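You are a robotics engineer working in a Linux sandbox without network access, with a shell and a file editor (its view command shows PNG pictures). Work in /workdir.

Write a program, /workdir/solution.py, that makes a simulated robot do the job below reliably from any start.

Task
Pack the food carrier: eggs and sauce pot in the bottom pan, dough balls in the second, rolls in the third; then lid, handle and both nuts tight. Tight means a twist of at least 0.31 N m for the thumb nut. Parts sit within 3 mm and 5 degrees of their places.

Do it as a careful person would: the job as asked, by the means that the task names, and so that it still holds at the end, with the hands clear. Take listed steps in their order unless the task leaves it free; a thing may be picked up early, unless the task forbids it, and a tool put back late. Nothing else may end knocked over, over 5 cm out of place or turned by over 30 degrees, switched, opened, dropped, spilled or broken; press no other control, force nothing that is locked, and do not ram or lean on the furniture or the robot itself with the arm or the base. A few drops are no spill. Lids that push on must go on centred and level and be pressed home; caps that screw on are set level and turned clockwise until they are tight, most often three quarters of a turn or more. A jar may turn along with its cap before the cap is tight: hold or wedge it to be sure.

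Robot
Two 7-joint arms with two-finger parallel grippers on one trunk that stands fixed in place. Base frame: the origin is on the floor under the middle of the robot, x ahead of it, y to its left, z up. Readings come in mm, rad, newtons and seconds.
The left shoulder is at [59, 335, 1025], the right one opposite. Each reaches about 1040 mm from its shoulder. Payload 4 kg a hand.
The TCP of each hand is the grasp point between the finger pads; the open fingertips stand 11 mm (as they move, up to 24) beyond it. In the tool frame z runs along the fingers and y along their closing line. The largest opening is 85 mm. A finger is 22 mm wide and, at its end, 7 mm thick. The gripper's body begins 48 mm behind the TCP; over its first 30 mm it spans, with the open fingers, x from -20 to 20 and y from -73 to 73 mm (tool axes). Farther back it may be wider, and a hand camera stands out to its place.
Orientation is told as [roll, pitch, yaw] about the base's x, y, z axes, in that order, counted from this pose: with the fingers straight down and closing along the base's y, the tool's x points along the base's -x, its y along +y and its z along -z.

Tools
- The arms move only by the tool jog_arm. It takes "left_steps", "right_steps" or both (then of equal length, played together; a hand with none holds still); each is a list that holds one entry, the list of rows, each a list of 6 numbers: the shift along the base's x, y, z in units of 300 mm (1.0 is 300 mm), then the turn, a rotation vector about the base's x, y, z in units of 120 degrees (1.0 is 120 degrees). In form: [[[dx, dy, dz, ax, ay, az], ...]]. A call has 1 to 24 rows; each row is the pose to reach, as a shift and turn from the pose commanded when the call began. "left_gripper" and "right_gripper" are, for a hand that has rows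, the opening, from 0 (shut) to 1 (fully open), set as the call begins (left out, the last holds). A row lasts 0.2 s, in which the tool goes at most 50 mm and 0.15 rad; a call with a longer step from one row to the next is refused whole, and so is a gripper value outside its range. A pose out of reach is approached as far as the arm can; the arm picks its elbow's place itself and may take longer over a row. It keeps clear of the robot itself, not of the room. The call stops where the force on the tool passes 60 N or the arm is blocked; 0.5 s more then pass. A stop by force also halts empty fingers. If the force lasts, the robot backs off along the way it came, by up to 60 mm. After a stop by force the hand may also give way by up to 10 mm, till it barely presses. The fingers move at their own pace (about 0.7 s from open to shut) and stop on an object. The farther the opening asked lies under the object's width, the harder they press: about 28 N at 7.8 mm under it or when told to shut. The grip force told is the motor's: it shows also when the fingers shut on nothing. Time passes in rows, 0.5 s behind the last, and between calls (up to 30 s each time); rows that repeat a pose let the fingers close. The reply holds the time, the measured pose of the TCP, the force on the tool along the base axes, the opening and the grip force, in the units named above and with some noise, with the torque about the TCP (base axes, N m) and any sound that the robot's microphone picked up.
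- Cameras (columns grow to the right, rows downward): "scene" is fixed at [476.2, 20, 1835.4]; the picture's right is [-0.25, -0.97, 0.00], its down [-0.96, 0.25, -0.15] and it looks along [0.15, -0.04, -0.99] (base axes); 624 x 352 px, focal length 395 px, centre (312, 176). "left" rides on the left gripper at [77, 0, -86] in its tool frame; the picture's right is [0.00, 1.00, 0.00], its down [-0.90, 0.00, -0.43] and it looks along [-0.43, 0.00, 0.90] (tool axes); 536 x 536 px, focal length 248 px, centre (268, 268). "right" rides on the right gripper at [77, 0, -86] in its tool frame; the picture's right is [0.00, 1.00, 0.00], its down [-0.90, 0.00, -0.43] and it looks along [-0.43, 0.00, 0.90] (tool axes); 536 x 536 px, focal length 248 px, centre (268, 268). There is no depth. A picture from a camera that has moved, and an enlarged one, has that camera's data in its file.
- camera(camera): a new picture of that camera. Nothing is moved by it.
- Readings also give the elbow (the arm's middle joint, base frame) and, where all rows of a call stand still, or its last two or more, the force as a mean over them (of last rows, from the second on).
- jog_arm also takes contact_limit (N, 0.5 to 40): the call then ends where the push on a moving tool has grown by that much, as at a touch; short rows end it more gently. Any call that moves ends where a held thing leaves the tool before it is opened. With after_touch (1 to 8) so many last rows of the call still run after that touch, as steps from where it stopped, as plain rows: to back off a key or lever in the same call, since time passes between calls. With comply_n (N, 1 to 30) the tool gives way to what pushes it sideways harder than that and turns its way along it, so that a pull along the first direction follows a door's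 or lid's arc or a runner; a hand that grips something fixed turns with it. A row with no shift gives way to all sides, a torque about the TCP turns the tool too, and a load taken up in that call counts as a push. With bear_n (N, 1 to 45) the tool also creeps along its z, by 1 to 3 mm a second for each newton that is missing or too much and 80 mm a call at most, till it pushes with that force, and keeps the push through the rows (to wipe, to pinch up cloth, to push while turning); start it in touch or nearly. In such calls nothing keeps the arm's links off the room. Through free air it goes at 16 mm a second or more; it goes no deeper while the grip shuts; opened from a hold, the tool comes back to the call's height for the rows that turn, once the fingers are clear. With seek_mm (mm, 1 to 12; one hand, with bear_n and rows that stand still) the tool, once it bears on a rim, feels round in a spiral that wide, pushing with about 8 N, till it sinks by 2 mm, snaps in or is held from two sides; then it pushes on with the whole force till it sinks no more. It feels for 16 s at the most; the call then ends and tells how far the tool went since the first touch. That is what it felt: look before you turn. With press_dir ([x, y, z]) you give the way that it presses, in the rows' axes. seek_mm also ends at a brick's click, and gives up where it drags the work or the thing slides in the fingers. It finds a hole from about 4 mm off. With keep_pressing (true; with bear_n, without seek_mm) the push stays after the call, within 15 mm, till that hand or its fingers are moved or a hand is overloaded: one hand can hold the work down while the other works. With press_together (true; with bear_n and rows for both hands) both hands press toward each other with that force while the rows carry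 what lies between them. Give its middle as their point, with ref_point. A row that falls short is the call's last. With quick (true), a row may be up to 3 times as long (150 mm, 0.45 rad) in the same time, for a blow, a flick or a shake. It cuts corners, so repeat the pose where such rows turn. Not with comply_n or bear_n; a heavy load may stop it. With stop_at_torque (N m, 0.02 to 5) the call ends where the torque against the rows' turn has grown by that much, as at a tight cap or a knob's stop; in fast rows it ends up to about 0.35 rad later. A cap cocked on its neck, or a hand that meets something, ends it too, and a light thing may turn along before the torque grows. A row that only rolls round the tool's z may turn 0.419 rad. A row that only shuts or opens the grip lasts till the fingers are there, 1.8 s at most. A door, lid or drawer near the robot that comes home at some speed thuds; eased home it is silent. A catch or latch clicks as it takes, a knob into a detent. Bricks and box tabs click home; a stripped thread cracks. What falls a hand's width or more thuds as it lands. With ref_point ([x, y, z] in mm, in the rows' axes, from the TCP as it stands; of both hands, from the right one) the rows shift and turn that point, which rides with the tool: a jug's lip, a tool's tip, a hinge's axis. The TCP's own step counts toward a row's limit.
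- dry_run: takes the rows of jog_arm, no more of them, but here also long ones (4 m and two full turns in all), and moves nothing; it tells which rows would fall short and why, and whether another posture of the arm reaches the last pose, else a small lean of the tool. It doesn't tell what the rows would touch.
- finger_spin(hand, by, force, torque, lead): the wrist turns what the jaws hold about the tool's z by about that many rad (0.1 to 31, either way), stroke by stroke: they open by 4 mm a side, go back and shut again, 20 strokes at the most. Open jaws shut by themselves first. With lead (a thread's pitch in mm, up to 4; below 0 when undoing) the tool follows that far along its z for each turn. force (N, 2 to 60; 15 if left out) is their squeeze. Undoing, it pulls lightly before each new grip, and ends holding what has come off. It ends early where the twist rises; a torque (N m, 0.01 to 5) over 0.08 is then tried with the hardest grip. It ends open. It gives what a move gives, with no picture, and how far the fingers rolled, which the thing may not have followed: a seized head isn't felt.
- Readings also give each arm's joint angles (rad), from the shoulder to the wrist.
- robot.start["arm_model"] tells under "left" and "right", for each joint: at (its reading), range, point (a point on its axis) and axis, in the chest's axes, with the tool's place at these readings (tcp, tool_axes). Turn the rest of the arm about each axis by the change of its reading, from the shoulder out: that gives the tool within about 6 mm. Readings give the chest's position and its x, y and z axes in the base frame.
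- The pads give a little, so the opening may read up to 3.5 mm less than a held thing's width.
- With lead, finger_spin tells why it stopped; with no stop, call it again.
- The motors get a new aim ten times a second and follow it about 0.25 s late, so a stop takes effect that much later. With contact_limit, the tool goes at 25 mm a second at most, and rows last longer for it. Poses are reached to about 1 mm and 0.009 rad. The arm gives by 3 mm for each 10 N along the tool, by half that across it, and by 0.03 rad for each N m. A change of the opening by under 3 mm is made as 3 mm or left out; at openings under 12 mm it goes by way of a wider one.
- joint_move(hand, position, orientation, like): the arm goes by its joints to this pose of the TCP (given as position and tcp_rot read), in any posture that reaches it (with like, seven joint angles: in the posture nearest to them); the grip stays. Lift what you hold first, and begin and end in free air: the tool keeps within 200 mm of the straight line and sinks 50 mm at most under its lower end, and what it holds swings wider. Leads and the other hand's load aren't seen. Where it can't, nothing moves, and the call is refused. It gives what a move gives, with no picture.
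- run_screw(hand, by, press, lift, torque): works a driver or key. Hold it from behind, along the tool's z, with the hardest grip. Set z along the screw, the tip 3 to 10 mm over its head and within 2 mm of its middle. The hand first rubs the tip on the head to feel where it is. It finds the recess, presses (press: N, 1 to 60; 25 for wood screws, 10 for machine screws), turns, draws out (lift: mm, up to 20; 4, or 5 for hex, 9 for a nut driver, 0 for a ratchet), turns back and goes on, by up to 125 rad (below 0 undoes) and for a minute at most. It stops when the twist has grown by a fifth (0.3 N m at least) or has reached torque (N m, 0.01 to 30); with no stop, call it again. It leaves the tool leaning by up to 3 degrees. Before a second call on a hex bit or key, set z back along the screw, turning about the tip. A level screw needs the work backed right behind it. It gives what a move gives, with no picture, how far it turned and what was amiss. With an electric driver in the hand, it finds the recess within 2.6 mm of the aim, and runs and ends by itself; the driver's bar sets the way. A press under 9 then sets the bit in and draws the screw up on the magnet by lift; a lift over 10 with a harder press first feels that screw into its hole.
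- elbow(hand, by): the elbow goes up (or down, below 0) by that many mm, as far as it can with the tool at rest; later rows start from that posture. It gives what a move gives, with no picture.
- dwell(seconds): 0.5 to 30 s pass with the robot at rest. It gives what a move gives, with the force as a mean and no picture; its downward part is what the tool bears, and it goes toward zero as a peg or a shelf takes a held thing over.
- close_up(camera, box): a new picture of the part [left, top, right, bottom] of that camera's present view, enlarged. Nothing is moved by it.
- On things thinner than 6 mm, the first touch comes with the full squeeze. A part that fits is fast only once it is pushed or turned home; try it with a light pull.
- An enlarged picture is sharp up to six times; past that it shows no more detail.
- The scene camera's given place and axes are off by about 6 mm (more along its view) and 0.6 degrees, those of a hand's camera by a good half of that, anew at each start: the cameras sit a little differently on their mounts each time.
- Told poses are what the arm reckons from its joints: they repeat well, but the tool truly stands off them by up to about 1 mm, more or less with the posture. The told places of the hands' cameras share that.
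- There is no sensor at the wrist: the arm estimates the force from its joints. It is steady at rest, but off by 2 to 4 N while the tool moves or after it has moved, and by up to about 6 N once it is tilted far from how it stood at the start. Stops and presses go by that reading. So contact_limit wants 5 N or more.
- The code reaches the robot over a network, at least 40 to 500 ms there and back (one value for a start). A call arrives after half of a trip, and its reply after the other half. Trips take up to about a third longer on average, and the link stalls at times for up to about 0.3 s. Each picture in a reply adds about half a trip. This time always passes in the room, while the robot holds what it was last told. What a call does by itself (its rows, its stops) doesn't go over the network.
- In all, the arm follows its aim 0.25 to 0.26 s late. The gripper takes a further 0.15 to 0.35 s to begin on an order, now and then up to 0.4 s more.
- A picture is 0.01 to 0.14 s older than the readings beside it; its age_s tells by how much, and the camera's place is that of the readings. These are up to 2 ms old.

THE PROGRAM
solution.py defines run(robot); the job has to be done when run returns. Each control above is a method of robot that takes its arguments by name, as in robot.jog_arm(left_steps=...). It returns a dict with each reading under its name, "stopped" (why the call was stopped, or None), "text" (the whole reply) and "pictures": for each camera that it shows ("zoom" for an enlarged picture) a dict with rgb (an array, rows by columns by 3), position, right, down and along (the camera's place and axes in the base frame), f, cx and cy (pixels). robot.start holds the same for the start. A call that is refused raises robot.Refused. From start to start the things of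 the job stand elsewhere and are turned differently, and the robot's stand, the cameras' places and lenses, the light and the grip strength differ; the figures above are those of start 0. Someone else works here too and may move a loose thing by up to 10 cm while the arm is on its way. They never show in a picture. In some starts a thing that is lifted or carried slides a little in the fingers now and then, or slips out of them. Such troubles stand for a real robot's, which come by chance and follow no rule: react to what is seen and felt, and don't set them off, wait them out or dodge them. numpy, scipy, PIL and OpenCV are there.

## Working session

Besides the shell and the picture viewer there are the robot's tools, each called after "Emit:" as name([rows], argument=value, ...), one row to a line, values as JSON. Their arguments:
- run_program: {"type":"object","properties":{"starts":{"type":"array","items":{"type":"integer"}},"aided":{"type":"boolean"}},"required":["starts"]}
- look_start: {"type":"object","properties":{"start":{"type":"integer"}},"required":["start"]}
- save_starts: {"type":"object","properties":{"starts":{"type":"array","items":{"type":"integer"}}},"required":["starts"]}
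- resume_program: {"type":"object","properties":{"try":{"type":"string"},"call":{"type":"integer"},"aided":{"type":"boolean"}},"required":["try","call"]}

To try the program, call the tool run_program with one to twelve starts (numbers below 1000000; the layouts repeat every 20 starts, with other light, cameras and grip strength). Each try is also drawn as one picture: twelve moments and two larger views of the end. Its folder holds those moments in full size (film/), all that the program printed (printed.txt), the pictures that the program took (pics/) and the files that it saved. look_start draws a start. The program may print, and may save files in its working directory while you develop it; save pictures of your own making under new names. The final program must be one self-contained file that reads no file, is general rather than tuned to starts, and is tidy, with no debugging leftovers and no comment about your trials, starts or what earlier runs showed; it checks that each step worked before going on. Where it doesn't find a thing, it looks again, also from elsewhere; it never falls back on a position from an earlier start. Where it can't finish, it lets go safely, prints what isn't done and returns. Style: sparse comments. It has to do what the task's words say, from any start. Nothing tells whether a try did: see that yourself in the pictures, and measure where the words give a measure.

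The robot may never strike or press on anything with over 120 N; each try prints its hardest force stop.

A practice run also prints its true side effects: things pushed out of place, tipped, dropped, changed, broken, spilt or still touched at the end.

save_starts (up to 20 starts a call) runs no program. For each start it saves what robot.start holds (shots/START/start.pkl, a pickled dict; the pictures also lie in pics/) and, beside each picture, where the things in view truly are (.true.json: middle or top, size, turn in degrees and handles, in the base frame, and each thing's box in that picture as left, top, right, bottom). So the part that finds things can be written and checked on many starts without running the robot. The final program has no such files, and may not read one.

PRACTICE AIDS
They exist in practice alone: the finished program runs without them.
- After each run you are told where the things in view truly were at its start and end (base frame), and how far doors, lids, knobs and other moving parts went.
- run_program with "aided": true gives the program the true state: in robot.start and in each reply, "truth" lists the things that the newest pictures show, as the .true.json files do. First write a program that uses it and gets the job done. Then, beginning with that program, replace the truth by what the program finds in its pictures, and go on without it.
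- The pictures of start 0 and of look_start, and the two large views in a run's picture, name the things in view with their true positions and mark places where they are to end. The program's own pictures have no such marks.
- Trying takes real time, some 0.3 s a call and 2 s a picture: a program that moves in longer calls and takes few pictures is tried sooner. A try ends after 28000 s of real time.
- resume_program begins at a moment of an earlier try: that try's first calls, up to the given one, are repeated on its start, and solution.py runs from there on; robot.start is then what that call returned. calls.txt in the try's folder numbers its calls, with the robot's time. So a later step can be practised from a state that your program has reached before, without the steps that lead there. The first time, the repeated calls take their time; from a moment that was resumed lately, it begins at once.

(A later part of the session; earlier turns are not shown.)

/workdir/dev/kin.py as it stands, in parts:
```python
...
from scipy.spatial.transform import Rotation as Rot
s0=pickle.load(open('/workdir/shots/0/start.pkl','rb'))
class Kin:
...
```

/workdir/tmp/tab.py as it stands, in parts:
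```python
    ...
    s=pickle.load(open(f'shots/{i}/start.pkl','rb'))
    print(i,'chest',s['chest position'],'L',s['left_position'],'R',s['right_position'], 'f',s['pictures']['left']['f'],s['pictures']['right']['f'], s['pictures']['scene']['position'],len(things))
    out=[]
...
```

View /workdir/tmp/m.png

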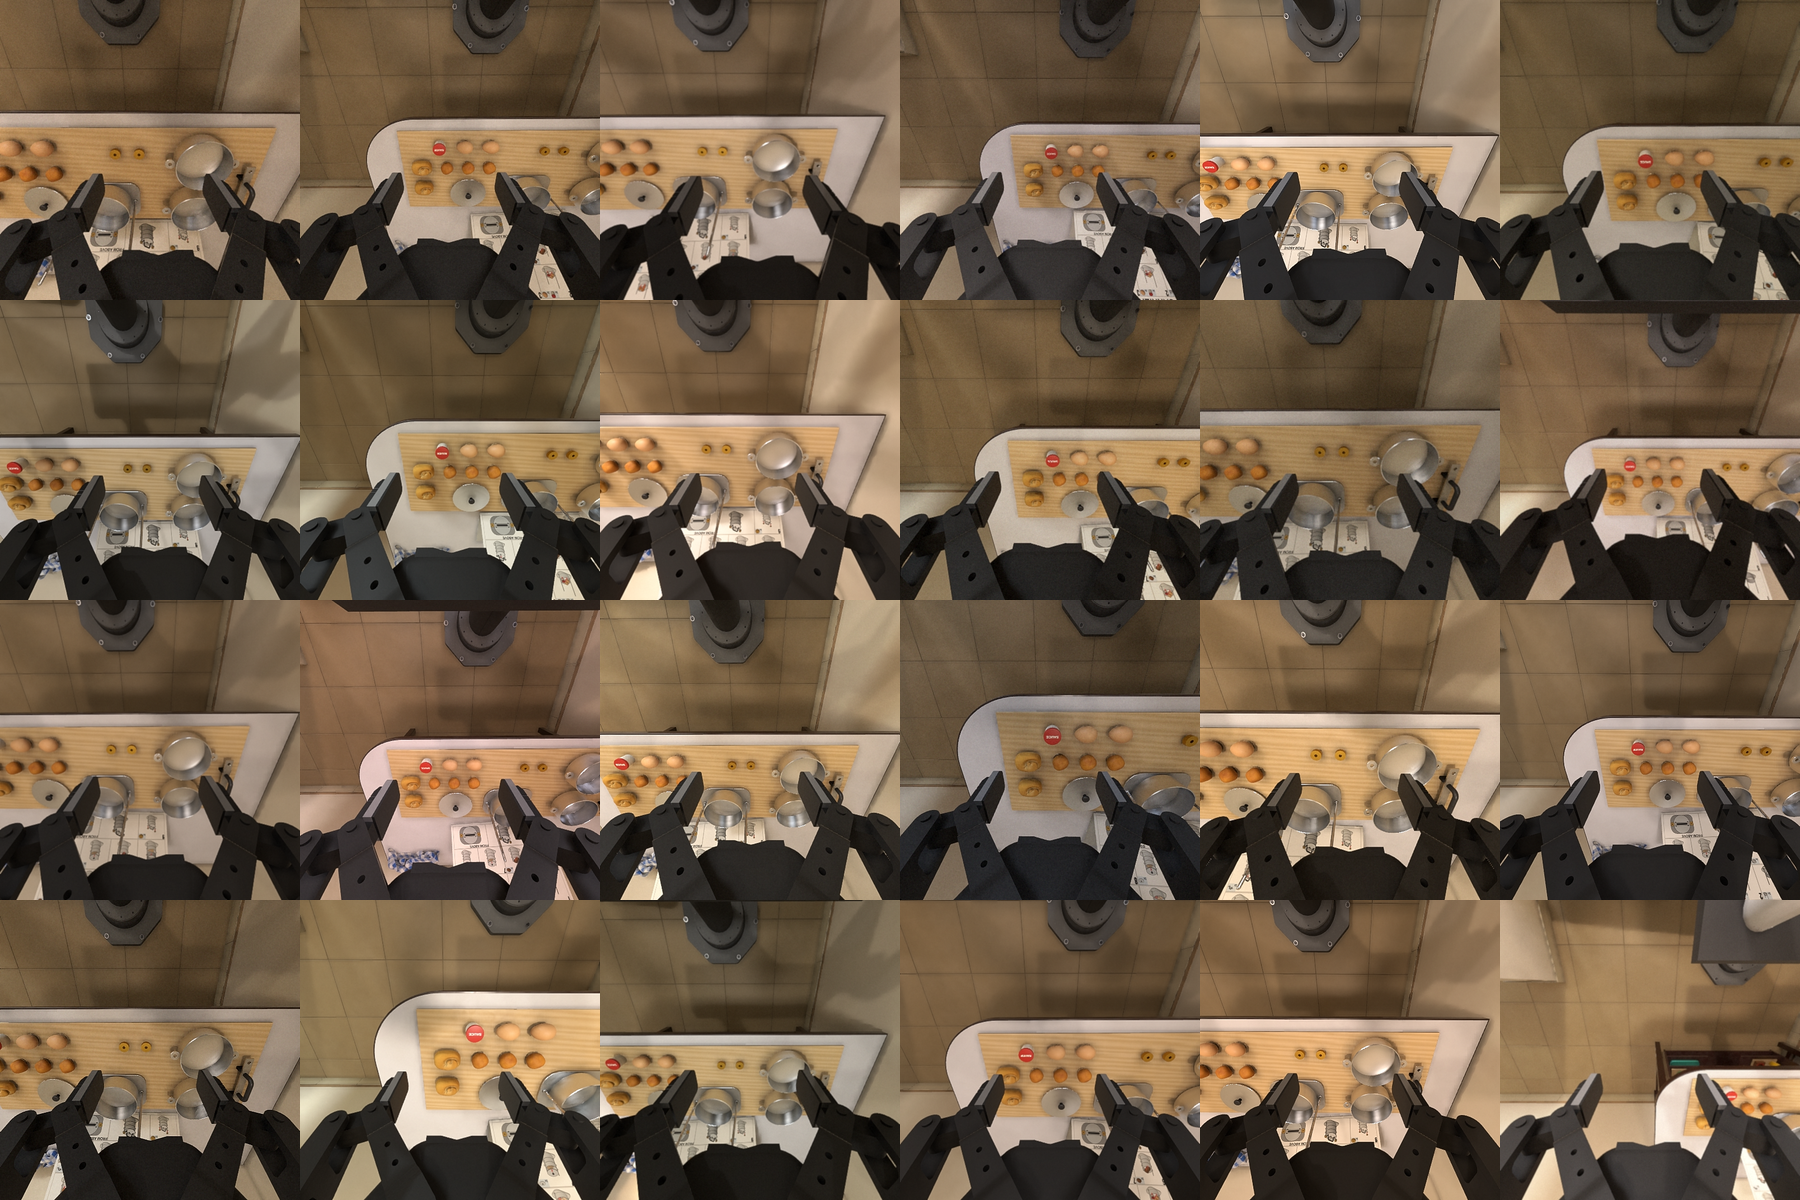

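```bash
cd /workdir; cat > dev/gripmodel.py <<'E'
import pickle, cv2, numpy as np, glob
from scipy.spatial.transform import Rotation as Rot
from scipy.optimize import least_squares
from scipy.sparse import lil_matrix
np.set_printoptions(suppress=True,linewidth=200,precision=2)
s,c=np.sin(np.radians(25.5)),np.cos(np.radians(25.5))
CAMR=np.array([[0,1,0],[-c,0,-s],[-s,0,c]]).T; CAMP=np.array([77.,0,-86]); F=248.2
def proj(X,m):
    v=(X-CAMP-m[:3])@(CAMR@Rot.from_rotvec(m[3:6]).as_matrix())
    return 268+F*v[...,:2]/v[...,2:]
def back(uv,x,m):
    d=CAMR@np.r_[(np.array(uv)-268)/F,1]; p=CAMP+m[:3]
    return p+d*(x-p[0])/d[0]
m0=np.array([-.86,.57,-.33,0,0,0])
# dark side lies to the right when walking from a to b in the picture
seg=[((161,310),(175,310),11,11),((177.3,313),(181.5,333),9,-7),((180,347),(153.5,410),-11,-11),((141.3,420),(164,476),19,19),
     ((209,442.5),(236,442.5),14,14),((243,444),(262,450.5),14,14),((170,476),(180,467),14,14),((188,461),(202,455),14,14),
     ((108.5,369),(127,345),5,5),((56,396.8),(77,391),5,5),((151.5,320.5),(158,312),11,11)]
S=np.array([[back(a,xa,m0),back(b,xb,m0)] for a,b,xa,xb in seg])
T=np.linspace(0,1,6)
def pts(S):
    P=(S[:,None,0]*(1-T)[:,None]+S[:,None,1]*T[:,None]).reshape(-1,3); D=np.repeat(S[:,1]-S[:,0],len(T),0)
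    D=D/np.linalg.norm(D,axis=1)[:,None]
    return np.vstack([P,P*[1,-1,1]]),np.vstack([D,-D*[1,-1,1]])
def normals(P,D,m):
    uv=proj(P,m); t=proj(P+.1*D,m)-uv; t/=np.linalg.norm(t,axis=1)[:,None]
    return uv,np.c_[t[:,1],-t[:,0]]
def samp(g,uv): 
    uv=(uv-.5).astype(np.float32); return cv2.remap(g,uv[...,0],uv[...,1],cv2.INTER_CUBIC,borderMode=cv2.BORDER_REPLICATE)
def coarse(g,P,D):
    b=cv2.GaussianBlur(np.log(g+20),(0,0),1.5); uv,n=normals(P,D,np.zeros(6))
    G=np.stack(np.meshgrid(*[np.arange(-10,10.1,.8)]*3),-1).reshape(-1,3)
    v=(P[None]-CAMP-G[:,None])@CAMR; uv=268+F*v[...,:2]/v[...,2:]
    sc=np.clip(samp(b,uv+2.5*n)-samp(b,uv-2.5*n),-.5,.8).mean(1)
    return np.r_[G[sc.argmax()],0,0,0]
def measure(g,P,D,m,w):
    uv,n=normals(P,D,m); o=np.arange(-w-1,w+1.01,.25); t=np.c_[-n[:,1],n[:,0]]
    pr=np.mean([samp(g,uv[:,None]+n[:,None]*o[:,None]+t[:,None]*k) for k in(-1,0,1)],0)
    d=pr[:,4:]-pr[:,:-4]; o=o[2:-2]
    i=np.clip(d.argmax(1),1,len(o)-2); r=np.arange(len(i)); a,b,cc=d[r,i-1],d[r,i],d[r,i+1]
    off=o[i]+.25*np.clip(.5*(a-cc)/np.minimum(a-2*b+cc,-1e-6),-1,1)
    return uv+n*off[:,None],n,b>10
ims=[]
for d in sorted(glob.glob('shots/*')):
    st=pickle.load(open(d+'/start.pkl','rb'))
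    for sd in('left','right'): ims.append((d+sd,cv2.GaussianBlur(st['pictures'][sd]['rgb'].astype(np.float32).mean(2),(0,0),.6)))
P,D=pts(S)
M=np.array([coarse(g,P,D) for _,g in ims]); print(M.mean(0),M.std(0))
M=np.c_[M,np.zeros(len(M))]
SIG=np.array([3,3,3,.005,.005,.005,.3])
for it,w in enumerate((4,3,2,2,1.5)):
    P,D=pts(S); obs=[measure(g,P,D,m,w) for (_,g),m in zip(ims,M)]
    S0=S.copy(); ns=S.size
    E=np.array([o[0] for o in obs]); N=np.array([o[1] for o in obs]); OK=np.array([o[2] for o in obs])
    def res(x):
        S=x[:ns].reshape(S0.shape); M=x[ns:].reshape(-1,7); P,_=pts(S)
        R=CAMR@Rot.from_rotvec(M[:,3:6]).as_matrix()
        v=np.einsum('ipk,ikl->ipl',P[None]-CAMP-M[:,None,:3],R); uv=268+F*v[...,:2]/v[...,2:]
        r=(((uv-E)*N).sum(2)+M[:,6:7])*OK/.15
        r=np.sign(r)*np.sqrt(2*np.log1p(r*r/2))*.5
        u=S0[:,1]-S0[:,0]; u/=np.linalg.norm(u,axis=1)[:,None]
        return np.r_[np.c_[r,M/SIG].ravel(),((S-S0)/10).ravel(),(np.einsum('ijk,ik->ij',S-S0,u)/.1).ravel(),(S[2,:,1].mean()+42.6)/.01]
    x0=np.r_[S.ravel(),M.ravel()]; k=len(P)+7
    J=lil_matrix((len(res(x0)),len(x0)),dtype=int); J[:,:ns]=1
    for i in range(len(ims)): J[i*k:(i+1)*k,ns+7*i:ns+7*i+7]=1
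    from scipy.optimize._numdiff import approx_derivative, group_columns
    from scipy.sparse.linalg import spsolve
    J=J.tocsr(); grp=group_columns(J); x=x0
    for _ in range(8):
        A=approx_derivative(res,x,method='2-point',abs_step=1e-6,sparsity=(J,grp)); x=x-spsolve((A.T@A).tocsc(),A.T@res(x))
    S=x[:ns].reshape(S0.shape); M=x[ns:].reshape(-1,7)
    P,D=pts(S); r=np.array([(((proj(P,m)-e)*n).sum(1)+m[6]) for m,e,n in zip(M,E,N)])
    print(it,'med',np.median(np.abs(r[OK])),'per seg',np.median(np.abs(r).reshape(len(ims),2,-1,6),axis=(0,1,3)))
print(S.reshape(-1,6)); print('mean',M[:,:3].mean(0),np.degrees(M[:,3:6].mean(0)),'std',M[:,:3].std(0),np.degrees(M[:,3:6].std(0)),M[:,6].std(), 'max',np.abs(M[:,:3]).max(0))
for (n,_),m in zip(ims,M):
    if n in('shots/0left','shots/0right','shots/5left','shots/5right'): print(n,m[:3],np.degrees(m[3:6]),m[6])
pickle.dump((S,{n:m for (n,_),m in zip(ims,M)}),open('tmp/grip.pkl','wb'))
E
time python3 dev/gripmodel.py
```

```text
[-1.79  0.2  -0.47  0.    0.    0.  ] [2.47 1.89 3.24 0.   0.   0.  ]
0 med 0.33883363916159326 per seg [ 0.24  0.15  0.16  0.51  0.22  0.19 18.23 23.73  0.19  0.29  0.22]
1 med 0.10124519545518576 per seg [0.19 0.13 0.1  0.16 0.17 0.13 3.42 3.32 0.08 0.1  0.18]
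2 med 0.09821727397749294 per seg [0.15 0.15 0.1  0.11 0.14 0.12 2.03 2.   0.08 0.09 0.19]
3 med 0.09857442926306201 per seg [0.15 0.15 0.1  0.1  0.13 0.12 1.64 1.82 0.09 0.09 0.24]
4 med 0.09777712840664923 per seg [0.14 0.16 0.09 0.1  0.13 0.11 1.57 1.52 0.09 0.09 0.26]
[[  10.65  -47.58    9.89   10.19  -41.3    10.15]
 [  10.49  -42.57   11.67   -7.12  -42.48   11.13]
 [ -10.06  -42.6     6.64  -10.02  -42.6   -25.97]
 [  17.63  -28.85  -49.01   17.85  -19.39  -60.07]
 [  11.18  -13.32  -47.84   11.01   -6.96  -47.78]
 [  11.01   -4.45  -48.69   11.18    0.08  -49.94]
 [ 143.83   31.12 -104.8   124.85   24.68  -97.86]
 [  43.03  -10.48  -71.96   55.93   -5.    -75.  ]
 [   8.06  -55.7   -21.54    7.96  -55.7    -9.37]
 [   8.09  -67.16  -32.95    8.16  -61.53  -31.01]
 [  12.32  -48.72   -1.38   11.62  -49.09    4.94]]
mean [-0.02  0.29  0.01] [ 0.01  0.01 -0.01] std [3.14 2.72 4.02] [0.2  0.18 0.22] 0.12116966790866941 max [12.32 14.62 12.89]
shots/0left [ 0.45  1.5  -4.89] [-0.19 -0.01 -0.32] 0.09237813279419811
shots/0right [ 0.24 -0.2   0.76] [0.09 0.02 0.03] 0.14203434043040125
shots/5left [ 0.94 -3.37  0.01] [ 0.08 -0.3  -0.26] 0.06043830353186607
shots/5right [ 3.13  0.5  -5.47] [-0.27 -0.34 -0.24] 0.15197139278901772
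real	1m11.222s
user	1m7.434s
sys	0m9.288s
```

```bash
cd /workdir; sed -i 's/,((170,476),(180,467),14,14),((188,461),(202,455),14,14)//; s/^m0=.*/m0=np.array([.2,-.2,.7,0,0,0])/; s/(209,442.5),(236,442.5),14,14/(209,442.5),(236,442.5),11,11/; s/(243,444),(262,450.5),14,14/(243,444),(262,450.5),11,11/; s/(164,476),19,19/(164,476),17.7,17.7/; s/(127,345),5,5/(127,345),8,8/; s/(77,391),5,5/(77,391),8,8/; s/np.arange(-10,10.1,.8)/np.arange(-13,13.1,.8)/; s/,((151.5,320.5),(158,312),11,11)//' dev/gripmodel.py; cat >> dev/gripmodel.py <<'E'
q=np.median(np.abs(r),1); print('worst',[(ims[i][0],q[i].round(2),M[i,:3]) for i in np.argsort(-q)[:5]])
print('norms',np.sort(np.linalg.norm(M[:,:3],axis=1))[::8])
E
time python3 dev/gripmodel.py
```

```text
Traceback (most recent call last):
  File "/workdir/dev/gripmodel.py", line 48, in <module>
    M=np.array([coarse(g,P,D) for _,g in ims]); print(M.mean(0),M.std(0))
                ~~~~~~^^^^^^^
  File "/workdir/dev/gripmodel.py", line 34, in coarse
    sc=np.clip(samp(b,uv+2.5*n)-samp(b,uv-2.5*n),-.5,.8).mean(1)
               ~~~~^^^^^^^^^^^^
  File "/workdir/dev/gripmodel.py", line 29, in samp
    uv=(uv-.5).astype(np.float32); return cv2.remap(g,uv[...,0],uv[...,1],cv2.INTER_CUBIC,borderMode=cv2.BORDER_REPLICATE)
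                                          ~~~~~~~~~^^^^^^^^^^^^^^^^^^^^^^^^^^^^^^^^^^^^^^^^^^^^^^^^^^^^^^^^^^^^^^^^^^^^^^^
cv2.error: OpenCV(4.12.0) /io/opencv/modules/imgproc/src/imgwarp.cpp:1713: error: (-215:Assertion failed) dst.cols < SHRT_MAX && dst.rows < SHRT_MAX && src.cols < SHRT_MAX && src.rows < SHRT_MAX in function 'remap'


real	0m2.242s
user	0m1.873s
sys	0m0.525s
```

```bash
cd /workdir; sed -i 's/np.arange(-13,13.1,.8)/np.arange(-12,12.1,.8)/' dev/gripmodel.py; time python3 dev/gripmodel.py
```

```text
[ 0.49  0.2  -0.18  0.    0.    0.  ] [2.54 1.99 3.5  0.   0.   0.  ]
0 med 1.5982576832209725 per seg [0.86 1.49 2.34 2.91 1.87 1.64 1.34 0.98]
1 med 0.18394523447928243 per seg [1.93 0.26 0.25 2.22 0.59 0.75 0.43 1.26]
2 med 0.1447310749894012 per seg [1.15 0.48 0.09 0.98 0.18 0.6  0.2  0.21]
3 med 0.10752605090787869 per seg [0.21 0.16 0.1  0.15 0.12 0.59 0.13 0.12]
4 med 0.0940716516793142 per seg [0.27 0.13 0.13 0.12 0.11 0.5  0.1  0.08]
[[ 11.05 -45.66   6.61  10.45 -37.36   7.51]
 [  7.7  -42.28   8.95  -9.97 -42.49   9.41]
 [-11.69 -43.18  13.75  -9.35 -42.02 -30.39]
 [ 17.42 -31.77 -47.48  17.71 -21.91 -59.03]
 [ 11.19 -15.07 -50.    11.17  -8.31 -50.  ]
 [ 11.34 -10.9  -50.01  10.91  -5.63 -50.22]
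 [  7.92 -55.41 -22.76   7.97 -55.31 -10.93]
 [  8.24 -65.89 -35.11   8.2  -60.64 -33.13]]
mean [ 0.02 -0.13 -0.12] [0.   0.01 0.  ] std [3.06 2.56 5.57] [0.19 0.18 0.21] 0.15654711691924558 max [12.56 13.44 24.01]
shots/0left [-0.03  1.45 -6.74] [-0.19  0.   -0.32] 0.09700557454063613
shots/0right [-0.18 -0.2  -1.06] [0.03 0.03 0.04] 0.1488912069745067
shots/5left [ 0.62 -3.3  -1.83] [-0.02 -0.33 -0.25] 0.05473771911221927
shots/5right [ 2.73  0.43 -7.23] [-0.34 -0.3  -0.25] 0.15027609638893238
worst [('shots/115left', np.float64(35.11), array([ 1.65, -1.42, -0.16])), ('shots/5039left', np.float64(19.28), array([1.06, 2.69, 0.19])), ('shots/770055right', np.float64(16.36), array([ 1.66, -1.28,  0.68])), ('shots/770059left', np.float64(14.2), array([ 7.67, -2.15,  0.88])), ('shots/5032left', np.float64(8.1), array([-0.03,  3.4 , -2.47]))]
norms [ 0.89  1.7   2.04  2.44  2.66  2.83  3.23  3.8   4.13  4.44  4.77  4.93  5.25  5.7   5.99  6.65  7.41  8.05 10.39 15.32]
real	1m0.042s
user	0m57.286s
sys	0m10.807s
```

```bash
cd /workdir; python3 - <<'E'
s=open('dev/gripmodel.py').read()
s=s.replace("    def res(x):","    Wt=np.ones(OK.shape)\n    def res(x):")
s=s.replace("r=np.sign(r)*np.sqrt(2*np.log1p(r*r/2))*.5","r=r*Wt*.5")
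s=s.replace("        A=approx_derivative(","        Wt=np.ones(OK.shape); r=res(x)[:len(ims)*k].reshape(len(ims),k)[:,:len(P)]*2; Wt=1/np.sqrt(1+(r/max(1.5,12/(1+it+_)))**2)\n        A=approx_derivative(")
s=s.replace("x=x-spsolve((A.T@A).tocsc(),A.T@res(x))","H=(A.T@A); import scipy.sparse as sp; x=x-spsolve((H+sp.diags(np.r_[np.full(ns,3.),np.zeros(len(x)-ns)])).tocsc(),A.T@res(x))")
s=s.replace("(4,3,2,2,1.5)","(4,3,2,2,1.5,1.5,1.5)")
open('dev/gripmodel.py','w').write(s)
E
time python3 dev/gripmodel.py
```

```text
[ 0.49  0.2  -0.18  0.    0.    0.  ] [2.54 1.99 3.5  0.   0.   0.  ]
0 med 0.07573707262823999 per seg [0.11 0.07 0.07 0.08 0.09 0.07 0.1  0.06]
1 med 0.07873085349372279 per seg [0.1  0.1  0.1  0.07 0.09 0.06 0.08 0.06]
2 med 0.07879910656072481 per seg [0.1  0.13 0.1  0.06 0.09 0.06 0.09 0.06]
3 med 0.07919460073447267 per seg [0.1  0.14 0.1  0.07 0.09 0.06 0.08 0.06]
4 med 0.07796659593385707 per seg [0.1  0.13 0.1  0.07 0.09 0.06 0.08 0.06]
5 med 0.07801511593695735 per seg [0.1  0.13 0.1  0.07 0.09 0.06 0.09 0.06]
6 med 0.07863883953692244 per seg [0.1  0.13 0.1  0.07 0.09 0.06 0.08 0.06]
[[ 10.61 -49.13   9.27  10.18 -42.75   9.74]
 [  9.57 -42.67  11.7   -7.93 -42.49  11.09]
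 [-10.22 -42.59   8.79 -10.47 -42.61 -24.17]
 [ 17.14 -31.02 -46.59  17.34 -21.15 -58.11]
 [ 10.64 -14.98 -47.84  10.58  -8.22 -47.82]
 [ 10.52  -6.38 -48.19  10.54  -1.56 -49.5 ]
 [  7.58 -55.82 -22.22   7.53 -55.76 -10.39]
 [  7.61 -66.14 -32.56   7.61 -60.98 -30.67]]
mean [-0.    0.22  0.  ] [ 0.    0.   -0.01] std [2.55 1.98 3.53] [0.19 0.18 0.2 ] 0.12154867925004689 max [ 8.22  5.34 11.35]
shots/0left [ 0.01  1.46 -5.11] [-0.11  0.01 -0.32] 0.0843090990764183
shots/0right [-0.07 -0.23  0.67] [0.07 0.04 0.03] 0.1537586704885587
shots/5left [ 0.51 -3.53 -0.13] [ 0.14 -0.23 -0.28] 0.06768019524872138
shots/5right [ 2.85  0.45 -5.55] [-0.32 -0.32 -0.26] 0.12816307386914658
worst [('shots/14right', np.float64(0.13), array([-0.61,  3.6 ,  6.31])), ('shots/5039left', np.float64(0.13), array([2.14, 2.04, 0.13])), ('shots/9right', np.float64(0.12), array([-4.42, -2.13,  4.69])), ('shots/5033right', np.float64(0.12), array([-1.96,  3.46, -1.19])), ('shots/5036right', np.float64(0.12), array([-1.79,  0.99,  2.87]))]
norms [0.32 1.72 2.11 2.27 2.46 2.8  3.13 3.3  3.57 3.83 4.   4.36 4.55 4.8  5.31 5.6  5.96 6.48 6.96 8.09]
real	1m12.395s
user	1m7.148s
sys	0m11.249s
```

```bash
cd /workdir; cat > dev/off.py <<'E'
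import numpy as np, cv2, json, pickle
from scipy.spatial.transform import Rotation as Rot
from scipy.optimize import least_squares
np.set_printoptions(suppress=True,linewidth=200,precision=2)
s,c=np.sin(np.radians(25.5)),np.cos(np.radians(25.5))
CAMR=np.array([[0,1,0],[-c,0,-s],[-s,0,c]]).T
MOUNT=pickle.load(open('/workdir/tmp/grip.pkl','rb'))[1]
class V:
    def __init__(s,path,side,start=0,off=(0,0,0)):
        j=json.load(open(path+'.json')); s.rgb=cv2.imread(path+'.png')[...,::-1].copy()
        m=MOUNT[f'shots/{start}{side}']; Rt=np.array([j['right'],j['down'],j['along']]).T; T=Rt@CAMR.T
        s.p=np.array(j['position'])+T@(m[:3]+[.2,0,-.15])-off; s.R=Rt@Rot.from_rotvec(m[3:6]).as_matrix(); s.f=j['f']; s.c=np.array([j['cx'],j['cy']])
    def proj(s,X):
        v=(np.array(X,float)-s.p)@s.R; return s.c+s.f*v[...,:2]/v[...,2:]
    def hit(s,uv,ax,val):
        d=s.R@np.r_[(np.array(uv)-s.c)/s.f,1]; return s.p+d*(val-s.p[ax])/d[ax]
def circ(c,r,z,n=90):
    a=np.linspace(0,2*np.pi,n); return np.c_[c[0]+r*np.cos(a),c[1]+r*np.sin(a),np.full(n,z)]
def draw(v,curves,k=1.5):
    im=cv2.resize(v.rgb,None,fx=k,fy=k,interpolation=cv2.INTER_CUBIC)
    for C in curves:
        for u in v.proj(C)*k-.5:
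            if np.abs(u).max()<5000: cv2.circle(im,tuple((u*16).astype(int)),12,(0,255,0),-1,cv2.LINE_AA,4)
    return im
E
python3 - <<'E'
import sys; sys.path.insert(0,'dev')
from off import *
D='runs/004_start0/pics/'
L=lambda n:V(D+n+'_zoom','left')
v=L('009'); print('rod',v.p); 
for n,uv in dict(l=(222,100),r=(278,100),thr=(251,208),tipl=(229,350),tipr=(274,350),tl=(224,336),tr=(281,336)).items(): print(n,v.hit(uv,0,789))
v=L('012'); print('base',v.p)
for n,uv in dict(rodL=(78,195),rodR=(448,195),riml=(90,305),rimr=(426,305)).items(): print(n,v.hit(uv,0,789))
print('near rim',v.hit((258,277),0,789-70),'pan foot',v.hit((250,127),0,789-68.5),'plate top',v.hit((250,108),0,789-72),'plate bot',v.hit((250,93),0,789-72))
v=L('019'); print('ear',v.p)
for n,uv in dict(l=(188,175),r=(331,178),hl=(234,191),hr=(287,191),c=(260,191)).items(): print(n,v.hit(uv,0,629))
print('ear near top',v.hit((260,167),0,629-13.5),'bottom',v.hit((260,136),0,629-13.5))
v=L('020'); print('nut',v.p)
for n,uv in dict(hl=(237,303),hr=(300,308),c=(268,305),l=(156,275),r=(377,325)).items(): print(n,v.hit(uv,2,744))
v=L('032'); print('handle',v.p)
for z in (752,754,756):
  print(z,[v.hit(uv,2,z)[:2] for uv in ((237,69),(319,69),(275,129),(257,129),(293,129),(275,106),(275,152))])
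v=L('027')
for z in (752,754,756):
  print(z,[v.hit(uv,2,z)[:2] for uv in ((371,258),(436,214),(415,284))])
v=V(D+'036_zoom','right'); print('lid')
for n,uv in dict(kl=(235,300),kr=(301,300),sl=(254,270),sr=(283,270),l=(64,238),r=(473,238),sb=(268,259)).items(): print(n,v.hit(uv,0,804))
E
```

```text
rod [582.77 101.75 970.64]
l [789.   118.51 915.18]
r [789.   126.5  915.14]
thr [789.   122.47 930.84]
tipl [789.   119.18 950.92]
tipr [789.   125.42 950.89]
tl [789.   118.5  948.97]
tr [789.   126.42 948.93]
base [522.67  62.06 841.24]
rodL [789.   -43.86 740.76]
rodR [789.   122.63 739.88]
riml [789.   -35.26 791.08]
rimr [789.   111.48 790.31]
near rim [719.    44.22 794.74] pan foot [720.5   40.34 742.02] plate top [717.    40.58 736.94] plate bot [717.    40.46 731.5 ]
ear [410.68 234.67 841.75]
l [629.   208.69 766.4 ]
r [629.   234.94 766.84]
hl [629.   217.19 769.41]
hr [629.   226.9  769.36]
c [629.   221.95 769.39]
ear near top [615.5  222.68 769.55] bottom [615.5  222.6  763.95]
nut [410.68 234.67 841.85]
hl [616.86 135.07 744.  ]
hr [618.43 143.74 744.  ]
c [617.48 139.39 744.  ]
l [608.08 127.48 744.  ]
r [624.16 153.17 744.  ]
handle [ 606.8   430.11 1036.3 ]
752 [array([649.78, 439.14]), array([649.86, 462.74]), array([663.44, 450.91]), array([663.42, 445.48]), array([663.46, 456.35]), array([658.06, 450.58]), array([669.03, 451.26])]
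754 [array([649.48, 439.08]), array([649.55, 462.51]), array([663.04, 450.77]), array([663.02, 445.37]), array([663.06, 456.16]), array([657.7 , 450.44]), array([668.59, 451.11])]
756 [array([649.17, 439.02]), array([649.25, 462.28]), array([662.64, 450.62]), array([662.62, 445.26]), array([662.66, 455.98]), array([657.34, 450.29]), array([668.15, 450.96])]
752 [array([662.61, 452.69]), array([649.02, 440.27]), array([648.66, 464.43])]
754 [array([663.47, 450.8 ]), array([650.01, 438.49]), array([649.65, 462.43])]
756 [array([664.33, 448.9 ]), array([651.  , 436.71]), array([650.64, 460.42])]
lid
kl [ 804.   -186.7   750.54]
kr [ 804.   -163.01  750.58]
sl [ 804.   -179.92  739.47]
sr [ 804.   -169.42  739.49]
l [ 804.   -249.42  727.3 ]
r [ 804.   -100.05  727.6 ]
sb [ 804.   -174.85  735.37]
```

```bash
cd /workdir; python3 - <<'E'
import sys,glob; sys.path.insert(0,'dev')
from off import *
T={'egg':[(594,-198,760),(594,-113,760)],'ball':[(678,-257,757),(678,-182,757),(678,-107,757)],'roll':[(674,-345,760),(764,-345,760)],'nut':[(614,85,744),(614,66,744),(605,75,744)],'pot':[(606,-280,767),(582,-280,767)],'table':[(525,-200,720)],'lid':[(765,-175,735)]}
S={k:[] for k in T}; B=[]; ims=[]
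for d in sorted(glob.glob('shots/*')):
    st=d.split('/')[1]; v=V(d+'/pics/000_right','right',st)
    g=cv2.GaussianBlur(v.rgb.astype(np.float32),(0,0),1.0)
    def col(X):
        u=v.proj(X).astype(int); return g[np.clip(u[...,1],0,535),np.clip(u[...,0],0,535)]
    if v.p[1]<-400: continue
    b=np.median(col([[x,y,728] for x in (560,635,720) for y in range(-300,0,20)]),0); B.append(b)
    for k in T: S[k]+=list(np.log(col(T[k])/b))
    xs,ys=np.meshgrid(np.arange(540,820,1.5),np.arange(-420,120,1.5),indexing='ij')
    u=(v.proj(np.stack([xs,ys,np.full_like(xs,748)],-1))-.5).astype(np.float32)
    ims.append((b,cv2.remap(v.rgb,u[...,0],u[...,1],cv2.INTER_CUBIC)))
B=np.array(B); print(len(B),np.percentile(B,[0,10,50,90,100],axis=0))
print('board lr,lb',np.percentile(np.log(B[:,0]/B[:,1]),[0,50,100]),np.percentile(np.log(B[:,1]/B[:,2]),[0,50,100]))
for k in S:
    a=np.array(S[k]); print(k,'lr',np.percentile(a[:,0]-a[:,1],[0,5,50,95,100]),'lb',np.percentile(a[:,1]-a[:,2],[0,5,50,95,100]),'lum',np.percentile(a[:,1],[0,50,100]))
ims.sort(key=lambda t:t[0][0]); sel=ims[:4]+ims[30:33]+ims[-5:]
rows=[]
for b,im in sel:
    l=np.log(cv2.GaussianBlur(im.astype(np.float32),(0,0),1)+1)-np.log(b+1)
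    lr,lb=l[...,0]-l[...,1],l[...,1]-l[...,2]
    e=np.clip(128+(lr-.5*lb)*700,0,255).astype(np.uint8)
    rows.append(np.hstack([im,np.dstack([e]*3)]))
W=np.hstack([np.vstack(rows[:6]),np.vstack(rows[6:])]); cv2.imwrite('tmp/m.png',W[...,::-1])
E
```

```text
79 [[136.49 106.12  71.95]
 [149.52 118.37  80.19]
 [177.53 140.02  95.89]
 [219.25 171.76 119.82]
 [234.38 189.06 137.52]]
board lr,lb [0.07 0.24 0.38] [0.29 0.38 0.47]
egg lr [-0.17  0.01  0.07  0.1   0.11] lb [-0.05 -0.02  0.02  0.06  0.07] lum [-0.03  0.12  0.3 ]
ball lr [-0.17  0.04  0.25  0.29  0.31] lb [-0.34 -0.07  0.5   0.57  0.61] lum [-1.36 -0.19  0.02]
roll lr [-0.08  0.05  0.09  0.14  0.19] lb [-0.15  0.22  0.3   0.37  0.46] lum [-1.22 -0.13  0.1 ]
nut lr [-0.02  0.09  0.15  0.18  0.27] lb [-0.01  0.55  0.88  0.99  1.57] lum [-1.02 -0.27  0.08]
pot lr [0.49 0.69 0.97 1.08 1.12] lb [-0.26 -0.23 -0.13 -0.04 -0.01] lum [-1.06 -0.91 -0.39]
table lr [-0.24 -0.19 -0.16 -0.14 -0.13] lb [-0.35 -0.35 -0.32 -0.28 -0.27] lum [0.13 0.23 0.39]
lid lr [-0.2  -0.17 -0.11 -0.07 -0.06] lb [-0.36 -0.26 -0.2  -0.15 -0.13] lum [-1.16 -0.24  0.18]
```

View /workdir/tmp/m.png

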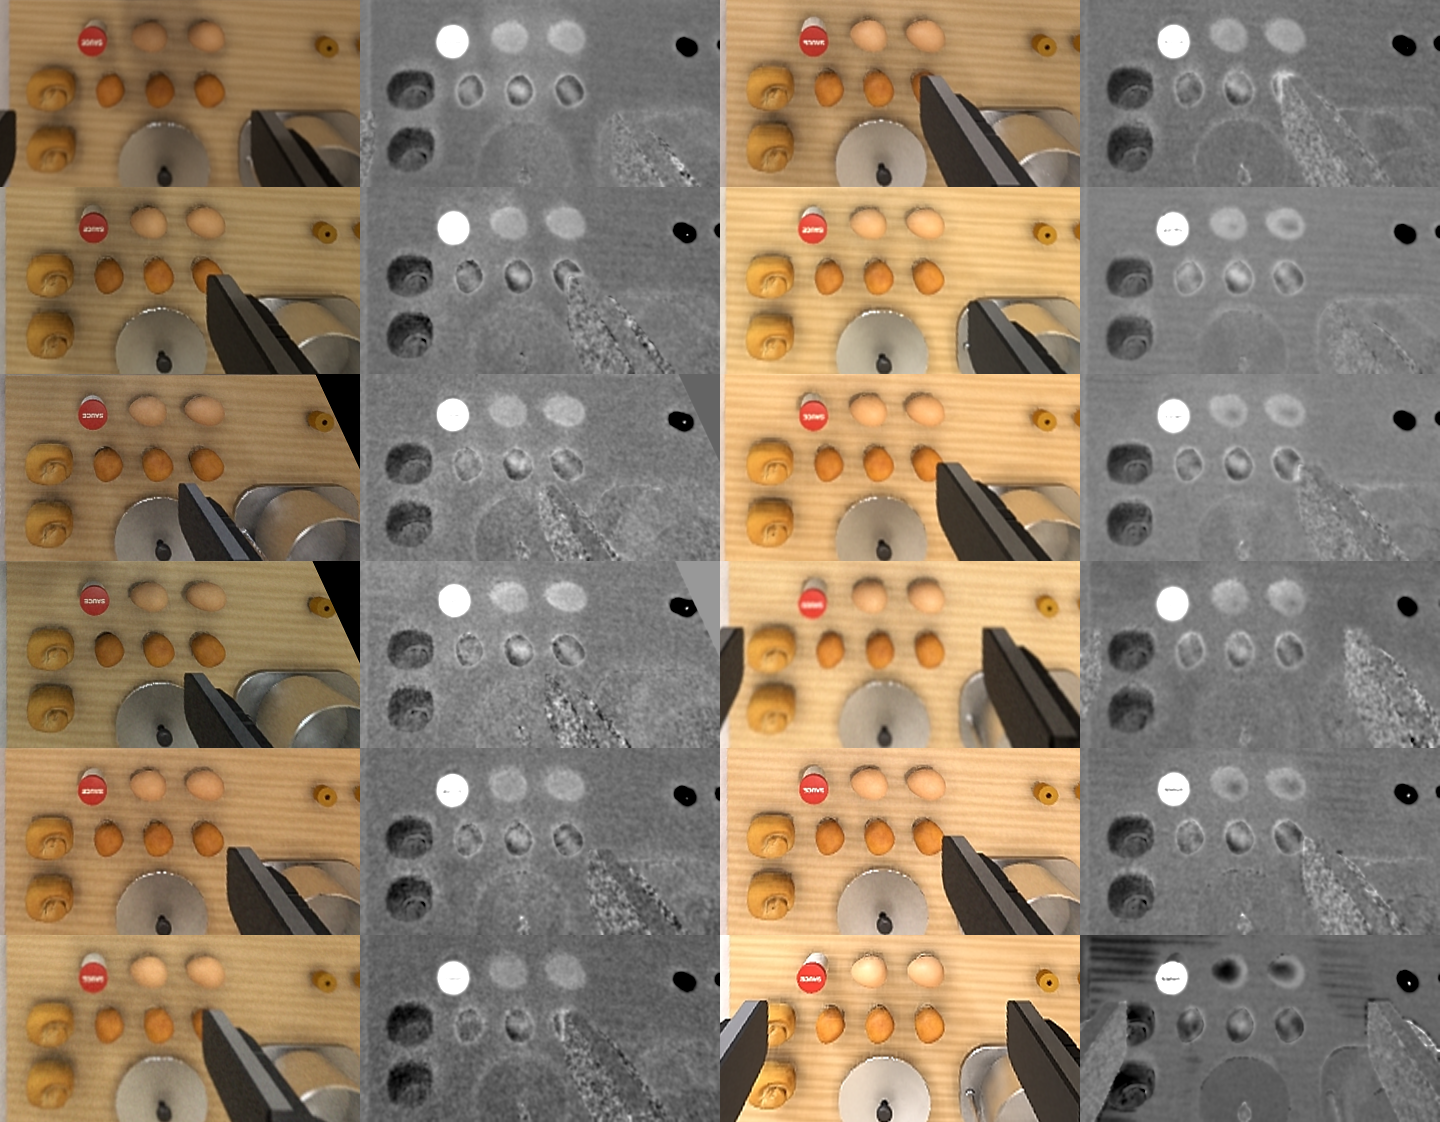

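```bash
cd /workdir; cat > dev/base2.py <<'E'
import numpy as np, cv2, pickle
from scipy.spatial.transform import Rotation as Rot
np.set_printoptions(suppress=True, linewidth=200, precision=2)
DOWN = np.diag([-1.0, 1.0, -1.0])
UP = np.array([0, 0, 1.0])
def frame(a):
    return Rot.from_euler('xyz', a, degrees=True).as_matrix() @ DOWN
def way(deg):
    return np.array([np.cos(np.radians(deg)), np.sin(np.radians(deg)), 0])
def tip(gap):
    return np.sqrt(57.5**2 - (gap / 2 - 5.7)**2) - 32.8

class Hand:
    def __init__(self, robot, side):
        self.robot, self.side = robot, side
        self.take(robot.start)
    def take(self, r):
        s = self.side; self.r = r
        self.pos = np.array(r[s + '_position'], float)
        self.ang = np.degrees(r[s + '_tcp_rot']); self.ang[2] %= 360
        self.rot = frame(self.ang)
        self.force = np.array(r[s + '_ft_force'], float)
        self.gap = r[s + '_finger_gap']; self.gf = r[s + '_grip_force']
        if 'out of reach' in r['text']: print([l for l in r['text'].split('\n') if 'reach' in l])
        if r['stopped']: print('   STOP', r['stopped'])
        return r
    def jog(self, rows, gap=None, **kw):
        a = {self.side + '_steps': [[[float(x) for x in np.r_[np.array(r[:3]) / 300, np.array(r[3:]) / np.radians(120)]] for r in rows]]}
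        if gap is not None: a[self.side + '_gripper'] = float(np.clip(gap / 85, 0, 1))
        return self.take(self.robot.jog_arm(**a, **kw))
    def go(self, p=None, a=None, gap=None, step=45.0, **kw):
        p = self.pos if p is None else np.array(p, float); a = self.ang if a is None else np.array(a, float)
        while True:
            n = int(max(1, np.ceil(np.linalg.norm(p - self.pos) / step), np.ceil(np.linalg.norm(a - self.ang) / 7.5)))
            rows = [np.r_[(p - self.pos) * t, Rot.from_matrix(frame(self.ang + (a - self.ang) * t) @ self.rot.T).as_rotvec()] for t in np.arange(1, min(n, 24) + 1) / n]
            r = self.jog(rows, gap, **kw)
            if r['stopped'] or n <= 24: return r
    def fine(self, p, a):
        for _ in range(3):
            self.go(p, a)
            if np.linalg.norm(self.pos - p) < .25 and np.abs(self.ang - a).max() < .15: break
    def shift(self, d, step=45, **kw):
        n = int(max(1, np.ceil(np.linalg.norm(d) / step)))
        return self.jog([np.r_[np.array(d) * (i + 1) / n, 0, 0, 0] for i in range(n)], **kw)
    def grip(self, gap, n=1):
        return self.jog([np.zeros(6)] * n, gap)
    def st(self, tag=''):
        r = self.r; s = self.side
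        print(tag, r['time_s'], 'p', self.pos, 'a', self.ang, 'F', self.force, 'M', r[s+'_moment'], 'gap', self.gap, 'gf', self.gf, 'q', r[s+'_joint angles'], [l for l in r['text'].split('\n') if 'sound' in l or 'heard' in l], flush=True)
    def shot(self, tag, X=None, k=1):
        if X is None:
            r = self.robot.camera(camera=self.side); pic = r['pictures'][self.side]
        else:
            v = self.rot.T @ (np.array(X, float) - self.pos) - [77, 0, -86]
            z = v @ [-0.4305, 0, 0.9026]; h = 268 / k
            u, w = np.clip([268 + 248.2 * v[1] / z, 268 + 248.2 * (v @ [-0.9026, 0, -0.4305]) / z], h, 536 - h)
            r = self.robot.close_up(camera=self.side, box=[float(u - h), float(w - h), float(u + h), float(w + h)]); pic = r['pictures']['zoom']
        LOG.append(dict(tag=tag, side=self.side, pic=pic, pos=self.pos, ang=self.ang, gap=self.gap, truth=r.get('truth')))
        pickle.dump(LOG, open('log.pkl', 'wb'))
        return r
LOG = []
def truth(r, name):
    T = r['truth'] if isinstance(r['truth'], list) else r['truth']['things']
    return [(t['centre'], t['yaw'], t['tilt'], t['foot_top_z']) for t in T if name in t['name']]
def home(robot):
    L, R = Hand(robot, 'left'), Hand(robot, 'right')
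    for h, y in ((L, 1), (R, -1)):
        h.take(robot.joint_move(hand=h.side, position=[560, 300 * y, 1000], orientation=[0, float(np.radians(5)), float(np.pi)], like=[-0.2, 0.8, -0.6, 1.3, 0.5, 1.2, -0.4])); h.st('home')
    return L, R
E
cat dev/base2.py > solution.py; cat >> solution.py <<'E'

def run(robot):
    L, R = home(robot)
    C = np.array([789, 40, 0.])
    L.go([640, 300, 960], [0, 20, 180]); L.shot('survey')
    L.go([730, 40, 990], [0, 26, 160]); L.shot('carrier')
    L.shot('rodL', [789, 123, 949], 5); L.shot('rodR', [789, -43, 949], 5)
    a = np.array([0, 26, 115.]); T = frame(a)
    for k, P in enumerate(([629, 305, 0], [799, 305, 0])):
        P = np.array(P, float)
        g = 69 * way(205) + 4 * way(115) + 790 * UP
        L.go(P + g + 200 * UP, a, gap=24); L.go(P + g + 60 * UP); L.shot('pan before')
        L.fine(P + g + 30 * UP, a); L.shift([0, 0, -30], step=10); L.st('at pan')
        L.grip(0); L.st('pinched'); p0 = L.pos.copy()
        L.shift([0, 0, 20], step=10); L.st('lifted')
        L.go(P + g + 232 * UP, a); r = L.shot('pan held'); print(truth(r, 'stacking'))
        L.go(C + g + 232 * UP, a); L.fine(C + g + 192 * UP, a); L.st('hover')
        r = L.shot('pan hover'); print(truth(r, 'stacking'))
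        L.shot('ear', [789, -43, 955], 5)
        T_ = [t for t in truth(r, 'stacking') if t[0][2] > 900][0]
        a2 = L.ang + [0, 0, (-90 - T_[1] + 90) % 180 - 90]
        L.fine(C + L.pos[2] * UP + Rot.from_euler('z', a2[2] - L.ang[2], degrees=True).apply(L.pos - T_[0]) * [1, 1, 0], a2)
        r = L.shot('ear', [789, -43, 955], 5); print(truth(r, 'stacking'))
        L.shift([0, 0, -16], step=4, contact_limit=6); L.st('in')
        r = L.shot('pan in'); print(truth(r, 'stacking'))
        L.shift([0, 0, -125 + 55 * k], step=8, contact_limit=8); L.st('seat')
        r = L.shot('pan seat'); print(truth(r, 'stacking'))
        L.grip(24); L.st('open'); L.go([L.pos[0], L.pos[1], 990])
        r = L.shot('pan done'); print(truth(r, 'stacking'))
    L.go([600, 350, 1000], [0, 10, 180])
    a = np.array([0, 28, 207.]); T = frame(a)
    g = np.array([0, 0, 750.]) - 15 * T[:, 2]
    R.go([804, -175, 0] + g + 60 * UP, a, gap=45); R.shot('lid before')
    R.fine([804, -175, 0] + g + 25 * UP, a); R.shift([0, 0, -25], step=10); R.st('at lid'); R.grip(0); R.st('lid gripped')
    R.shift([0, 0, 20], step=10); R.go([804, -175, 0] + g + 230 * UP, a); R.shot('lid held')
    R.go(C + g + 230 * UP, a); R.fine(C + g + 190 * UP, a); r = R.shot('lid hover'); print(truth(r, 'lid'))
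    R.shift([0, 0, -30], step=4, contact_limit=6); R.st('lid seat'); r = R.shot('lid seat'); print(truth(r, 'lid'))
    R.grip(45); R.shift([0, 0, 50]); r = R.shot('lid done'); print(truth(r, 'lid'))
    R.go([600, -250, 1000], [0, 10, 180])
    a = np.array([25, 8, 180.]); T = frame(a); print('lean', -T[:, 2])
    if T[1, 2] < 0: a[0] = -25; T = frame(a)
    g = np.array([0, 0, 791.]) - 12 * T[:, 2]
    L.go([744, 450, 0] + g + 100 * UP, a, gap=30); L.shot('handle before')
    L.fine([744, 450, 0] + g + 30 * UP, a); L.shift(np.array([0, 0, -30]) - 20 * T[:, 2] * 0, step=10); L.st('at handle'); L.grip(0); L.st('handle gripped')
    L.shift([0, 0, 20], step=10); L.go([700, 400, 1030], a); r = L.shot('handle held'); print(truth(r, 'handle'))
    a[2] = 90; T = frame(a); g = np.array([0, 0, 791.]) - 12 * T[:, 2]
    L.go(C + g + 230 * UP, a); L.fine(C + g + 205 * UP, a); L.st('hover'); r = L.shot('handle hover'); print(truth(r, 'handle'))
    L.shot('hole', [789, -43, 955], 5)
    L.shift([0, 0, -40], step=4, contact_limit=6); L.st('handle seat'); r = L.shot('handle seat'); print(truth(r, 'handle'))
    L.grip(30); L.shift(-40 * T[:, 2]); r = L.shot('handle done'); print(truth(r, 'handle'))
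    L.go([600, 300, 1000], [0, 10, 180])
E
```

```text
(no output)
```

Emit:
run_program(starts=[0], aided=true)

```text
start 0: the program ran to its end; ended at 173 s after 108 calls; force stops 0; side effects: none; picture: runs/010_start0/film.png
truly, at the start (base frame, mm): stacking pan middle [629.0, 305.0, 757.0], turned -90.0 degrees; stacking pan middle [799.0, 305.0, 757.0], turned -90.0 degrees; boiled egg middle [594.0, -113.0, 748.0], turned -88.0 degrees; boiled egg middle [594.0, -198.0, 748.0], turned -88.0 degrees; sauce pot middle [594.0, -280.0, 747.0], turned -90.0 degrees; dough ball middle [678.0, -107.0, 745.0], turned -84.0 degrees; dough ball middle [678.0, -182.0, 745.0], turned -84.0 degrees; dough ball middle [678.0, -257.0, 745.0], turned -84.0 degrees; knotted roll middle [674.0, -345.0, 748.0], turned -90.0 degrees; knotted roll middle [764.0, -345.0, 748.0], turned -90.0 degrees; carrier lid middle [804.0, -175.0, 742.0], turned -90.0 degrees; carrier handle middle [744.0, 450.0, 763.0], turned 0.0 degrees; thumb nut middle [614.0, 140.0, 736.0], turned -90.0 degrees; thumb nut middle [614.0, 75.0, 736.0], turned -90.0 degrees; carrier parts board middle [714.0, 40.0, 725.0], turned -90.0 degrees; bottom pan middle [789.0, 40.0, 839.0], turned -90.0 degrees
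truly, at the end (base frame, mm): stacking pan middle [789.0, 40.0, 818.0], turned -90.0 degrees; stacking pan middle [789.0, 39.0, 872.0], turned -90.0 degrees; boiled egg middle [594.0, -113.0, 748.0], turned -88.0 degrees; boiled egg middle [594.0, -198.0, 748.0], turned -88.0 degrees; sauce pot middle [594.0, -280.0, 747.0], turned -90.0 degrees; dough ball middle [678.0, -107.0, 745.0], turned -84.0 degrees; dough ball middle [678.0, -182.0, 745.0], turned -84.0 degrees; dough ball middle [678.0, -257.0, 745.0], turned -84.0 degrees; knotted roll middle [674.0, -345.0, 748.0], turned -90.0 degrees; knotted roll middle [764.0, -345.0, 748.0], turned -90.0 degrees; carrier lid middle [789.0, 39.0, 909.0], turned -90.0 degrees; carrier handle middle [791.0, 38.0, 963.0], turned -87.0 degrees; thumb nut middle [614.0, 140.0, 736.0], turned -90.0 degrees; thumb nut middle [614.0, 75.0, 736.0], turned -90.0 degrees; carrier parts board middle [714.0, 40.0, 725.0], turned -90.0 degrees; bottom pan middle [789.0, 40.0, 839.0], turned -90.0 degrees
.7  15.  905.9] a [  0.29  25.73 116.14] F [-0.4 -0.5  0.5] M [0.0, 0.12, 0.39] gap 4.1 gf 25.0 q [-0.017, 1.121, -1.014, 0.904, 0.677, 1.059, 0.461] []
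[([789.0, 40.0, 818.0], -90.0, 0, [789.0, 847.0]), ([789.0, 39.0, 873.0], -90.0, 0, [844.0, 903.0])]
open 102.5 p [726.6  15.  905.9] a [  0.29  25.73 116.14] F [-0.8 -1.1  0.3] M [0.02, 0.09, 0.38] gap 24.0 gf 0.2 q [-0.019, 1.121, -1.014, 0.904, 0.677, 1.059, 0.461] []
[([789.0, 40.0, 818.0], -90.0, 0, [789.0, 847.0]), ([789.0, 39.0, 872.0], -90.0, 1, [841.0, 903.0])]
at lid 116.8 p [ 798.2 -178.   763.2] a [  0.    28.3  207.02] F [ 0.1 -0.2  0. ] M [0.06, -0.02, -0.02] gap 45.1 gf 0.1 q [-0.136, 1.155, -0.618, 1.164, 0.74, 0.525, -0.119] []
lid gripped 118.9 p [ 798.1 -178.3  763.7] a [  0.    28.3  207.02] F [-0.4  0.1  0.3] M [0.07, -0.07, -0.01] gap 23.5 gf 27.5 q [-0.136, 1.155, -0.618, 1.164, 0.74, 0.525, -0.119] []
[([789.0, 39.0, 931.0], -90.0, 0, [916.0, 946.0])]
   STOP stopped in row 8 (right hand): the force on the tool changed by as much as was asked; the commanded pose now lies on the row's line, as far along as the tool got
lid seat 132.3 p [783.4  36.8 931. ] a [  0.4   28.3  207.08] F [-0.6 -1.4  0.2] M [0.3, -0.13, -0.03] gap 23.5 gf 27.4 q [0.284, 1.072, -0.651, 0.71, 0.695, 0.998, -0.267] []
[([789.0, 39.0, 909.0], -90.0, 1, [894.0, 924.0])]
[([789.0, 39.0, 909.0], -90.0, 1, [894.0, 924.0])]
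lean [-0.13  0.42  0.9 ]
at handle 148.3 p [742.7 445.4 801.5] a [-24.98   8.08 179.62] F [ 1.   0.6 -1.5] M [-0.28, 0.02, 0.36] gap 30.0 gf 0.1 q [-0.143, 1.101, -0.412, 1.002, 0.916, 1.134, -0.492] []
handle gripped 149.9 p [742.9 445.7 801.8] a [-24.92   8.14 179.62] F [ 1.4  0.9 -1.8] M [-0.28, 0.11, 0.36] gap 13.9 gf 28.2 q [-0.143, 1.101, -0.414, 1.0, 0.916, 1.136, -0.489] []
[([701.0, 407.0, 991.0], 4.0, 1, [956.0, 1026.0])]
hover 161.3 p [ 783.7   40.7 1006.1] a [-25.1    7.62  89.78] F [ 0.1 -0.2 -2.2] M [-0.05, -0.05, 0.31] gap 13.7 gf 27.8 q [0.171, 1.016, -0.897, 0.66, 0.909, 1.241, 0.85] []
[([790.0, 39.0, 967.0], -86.0, 2, [931.0, 1003.0])]
   STOP stopped in row 4 (left hand): the force on the tool changed by as much as was asked; the commanded pose now lies on the row's line, as far along as the tool got
handle seat 164.6 p [ 784.    40.3 1002. ] a [-25.61   7.79  89.67] F [0.4 0.  0.3] M [-0.05, 0.22, 0.28] gap 13.7 gf 27.7 q [0.164, 1.012, -0.892, 0.688, 0.909, 1.215, 0.836] []
[([791.0, 38.0, 963.0], -87.0, 1, [928.0, 998.0])]
[([791.0, 38.0, 963.0], -87.0, 0, [928.0, 998.0])]
```

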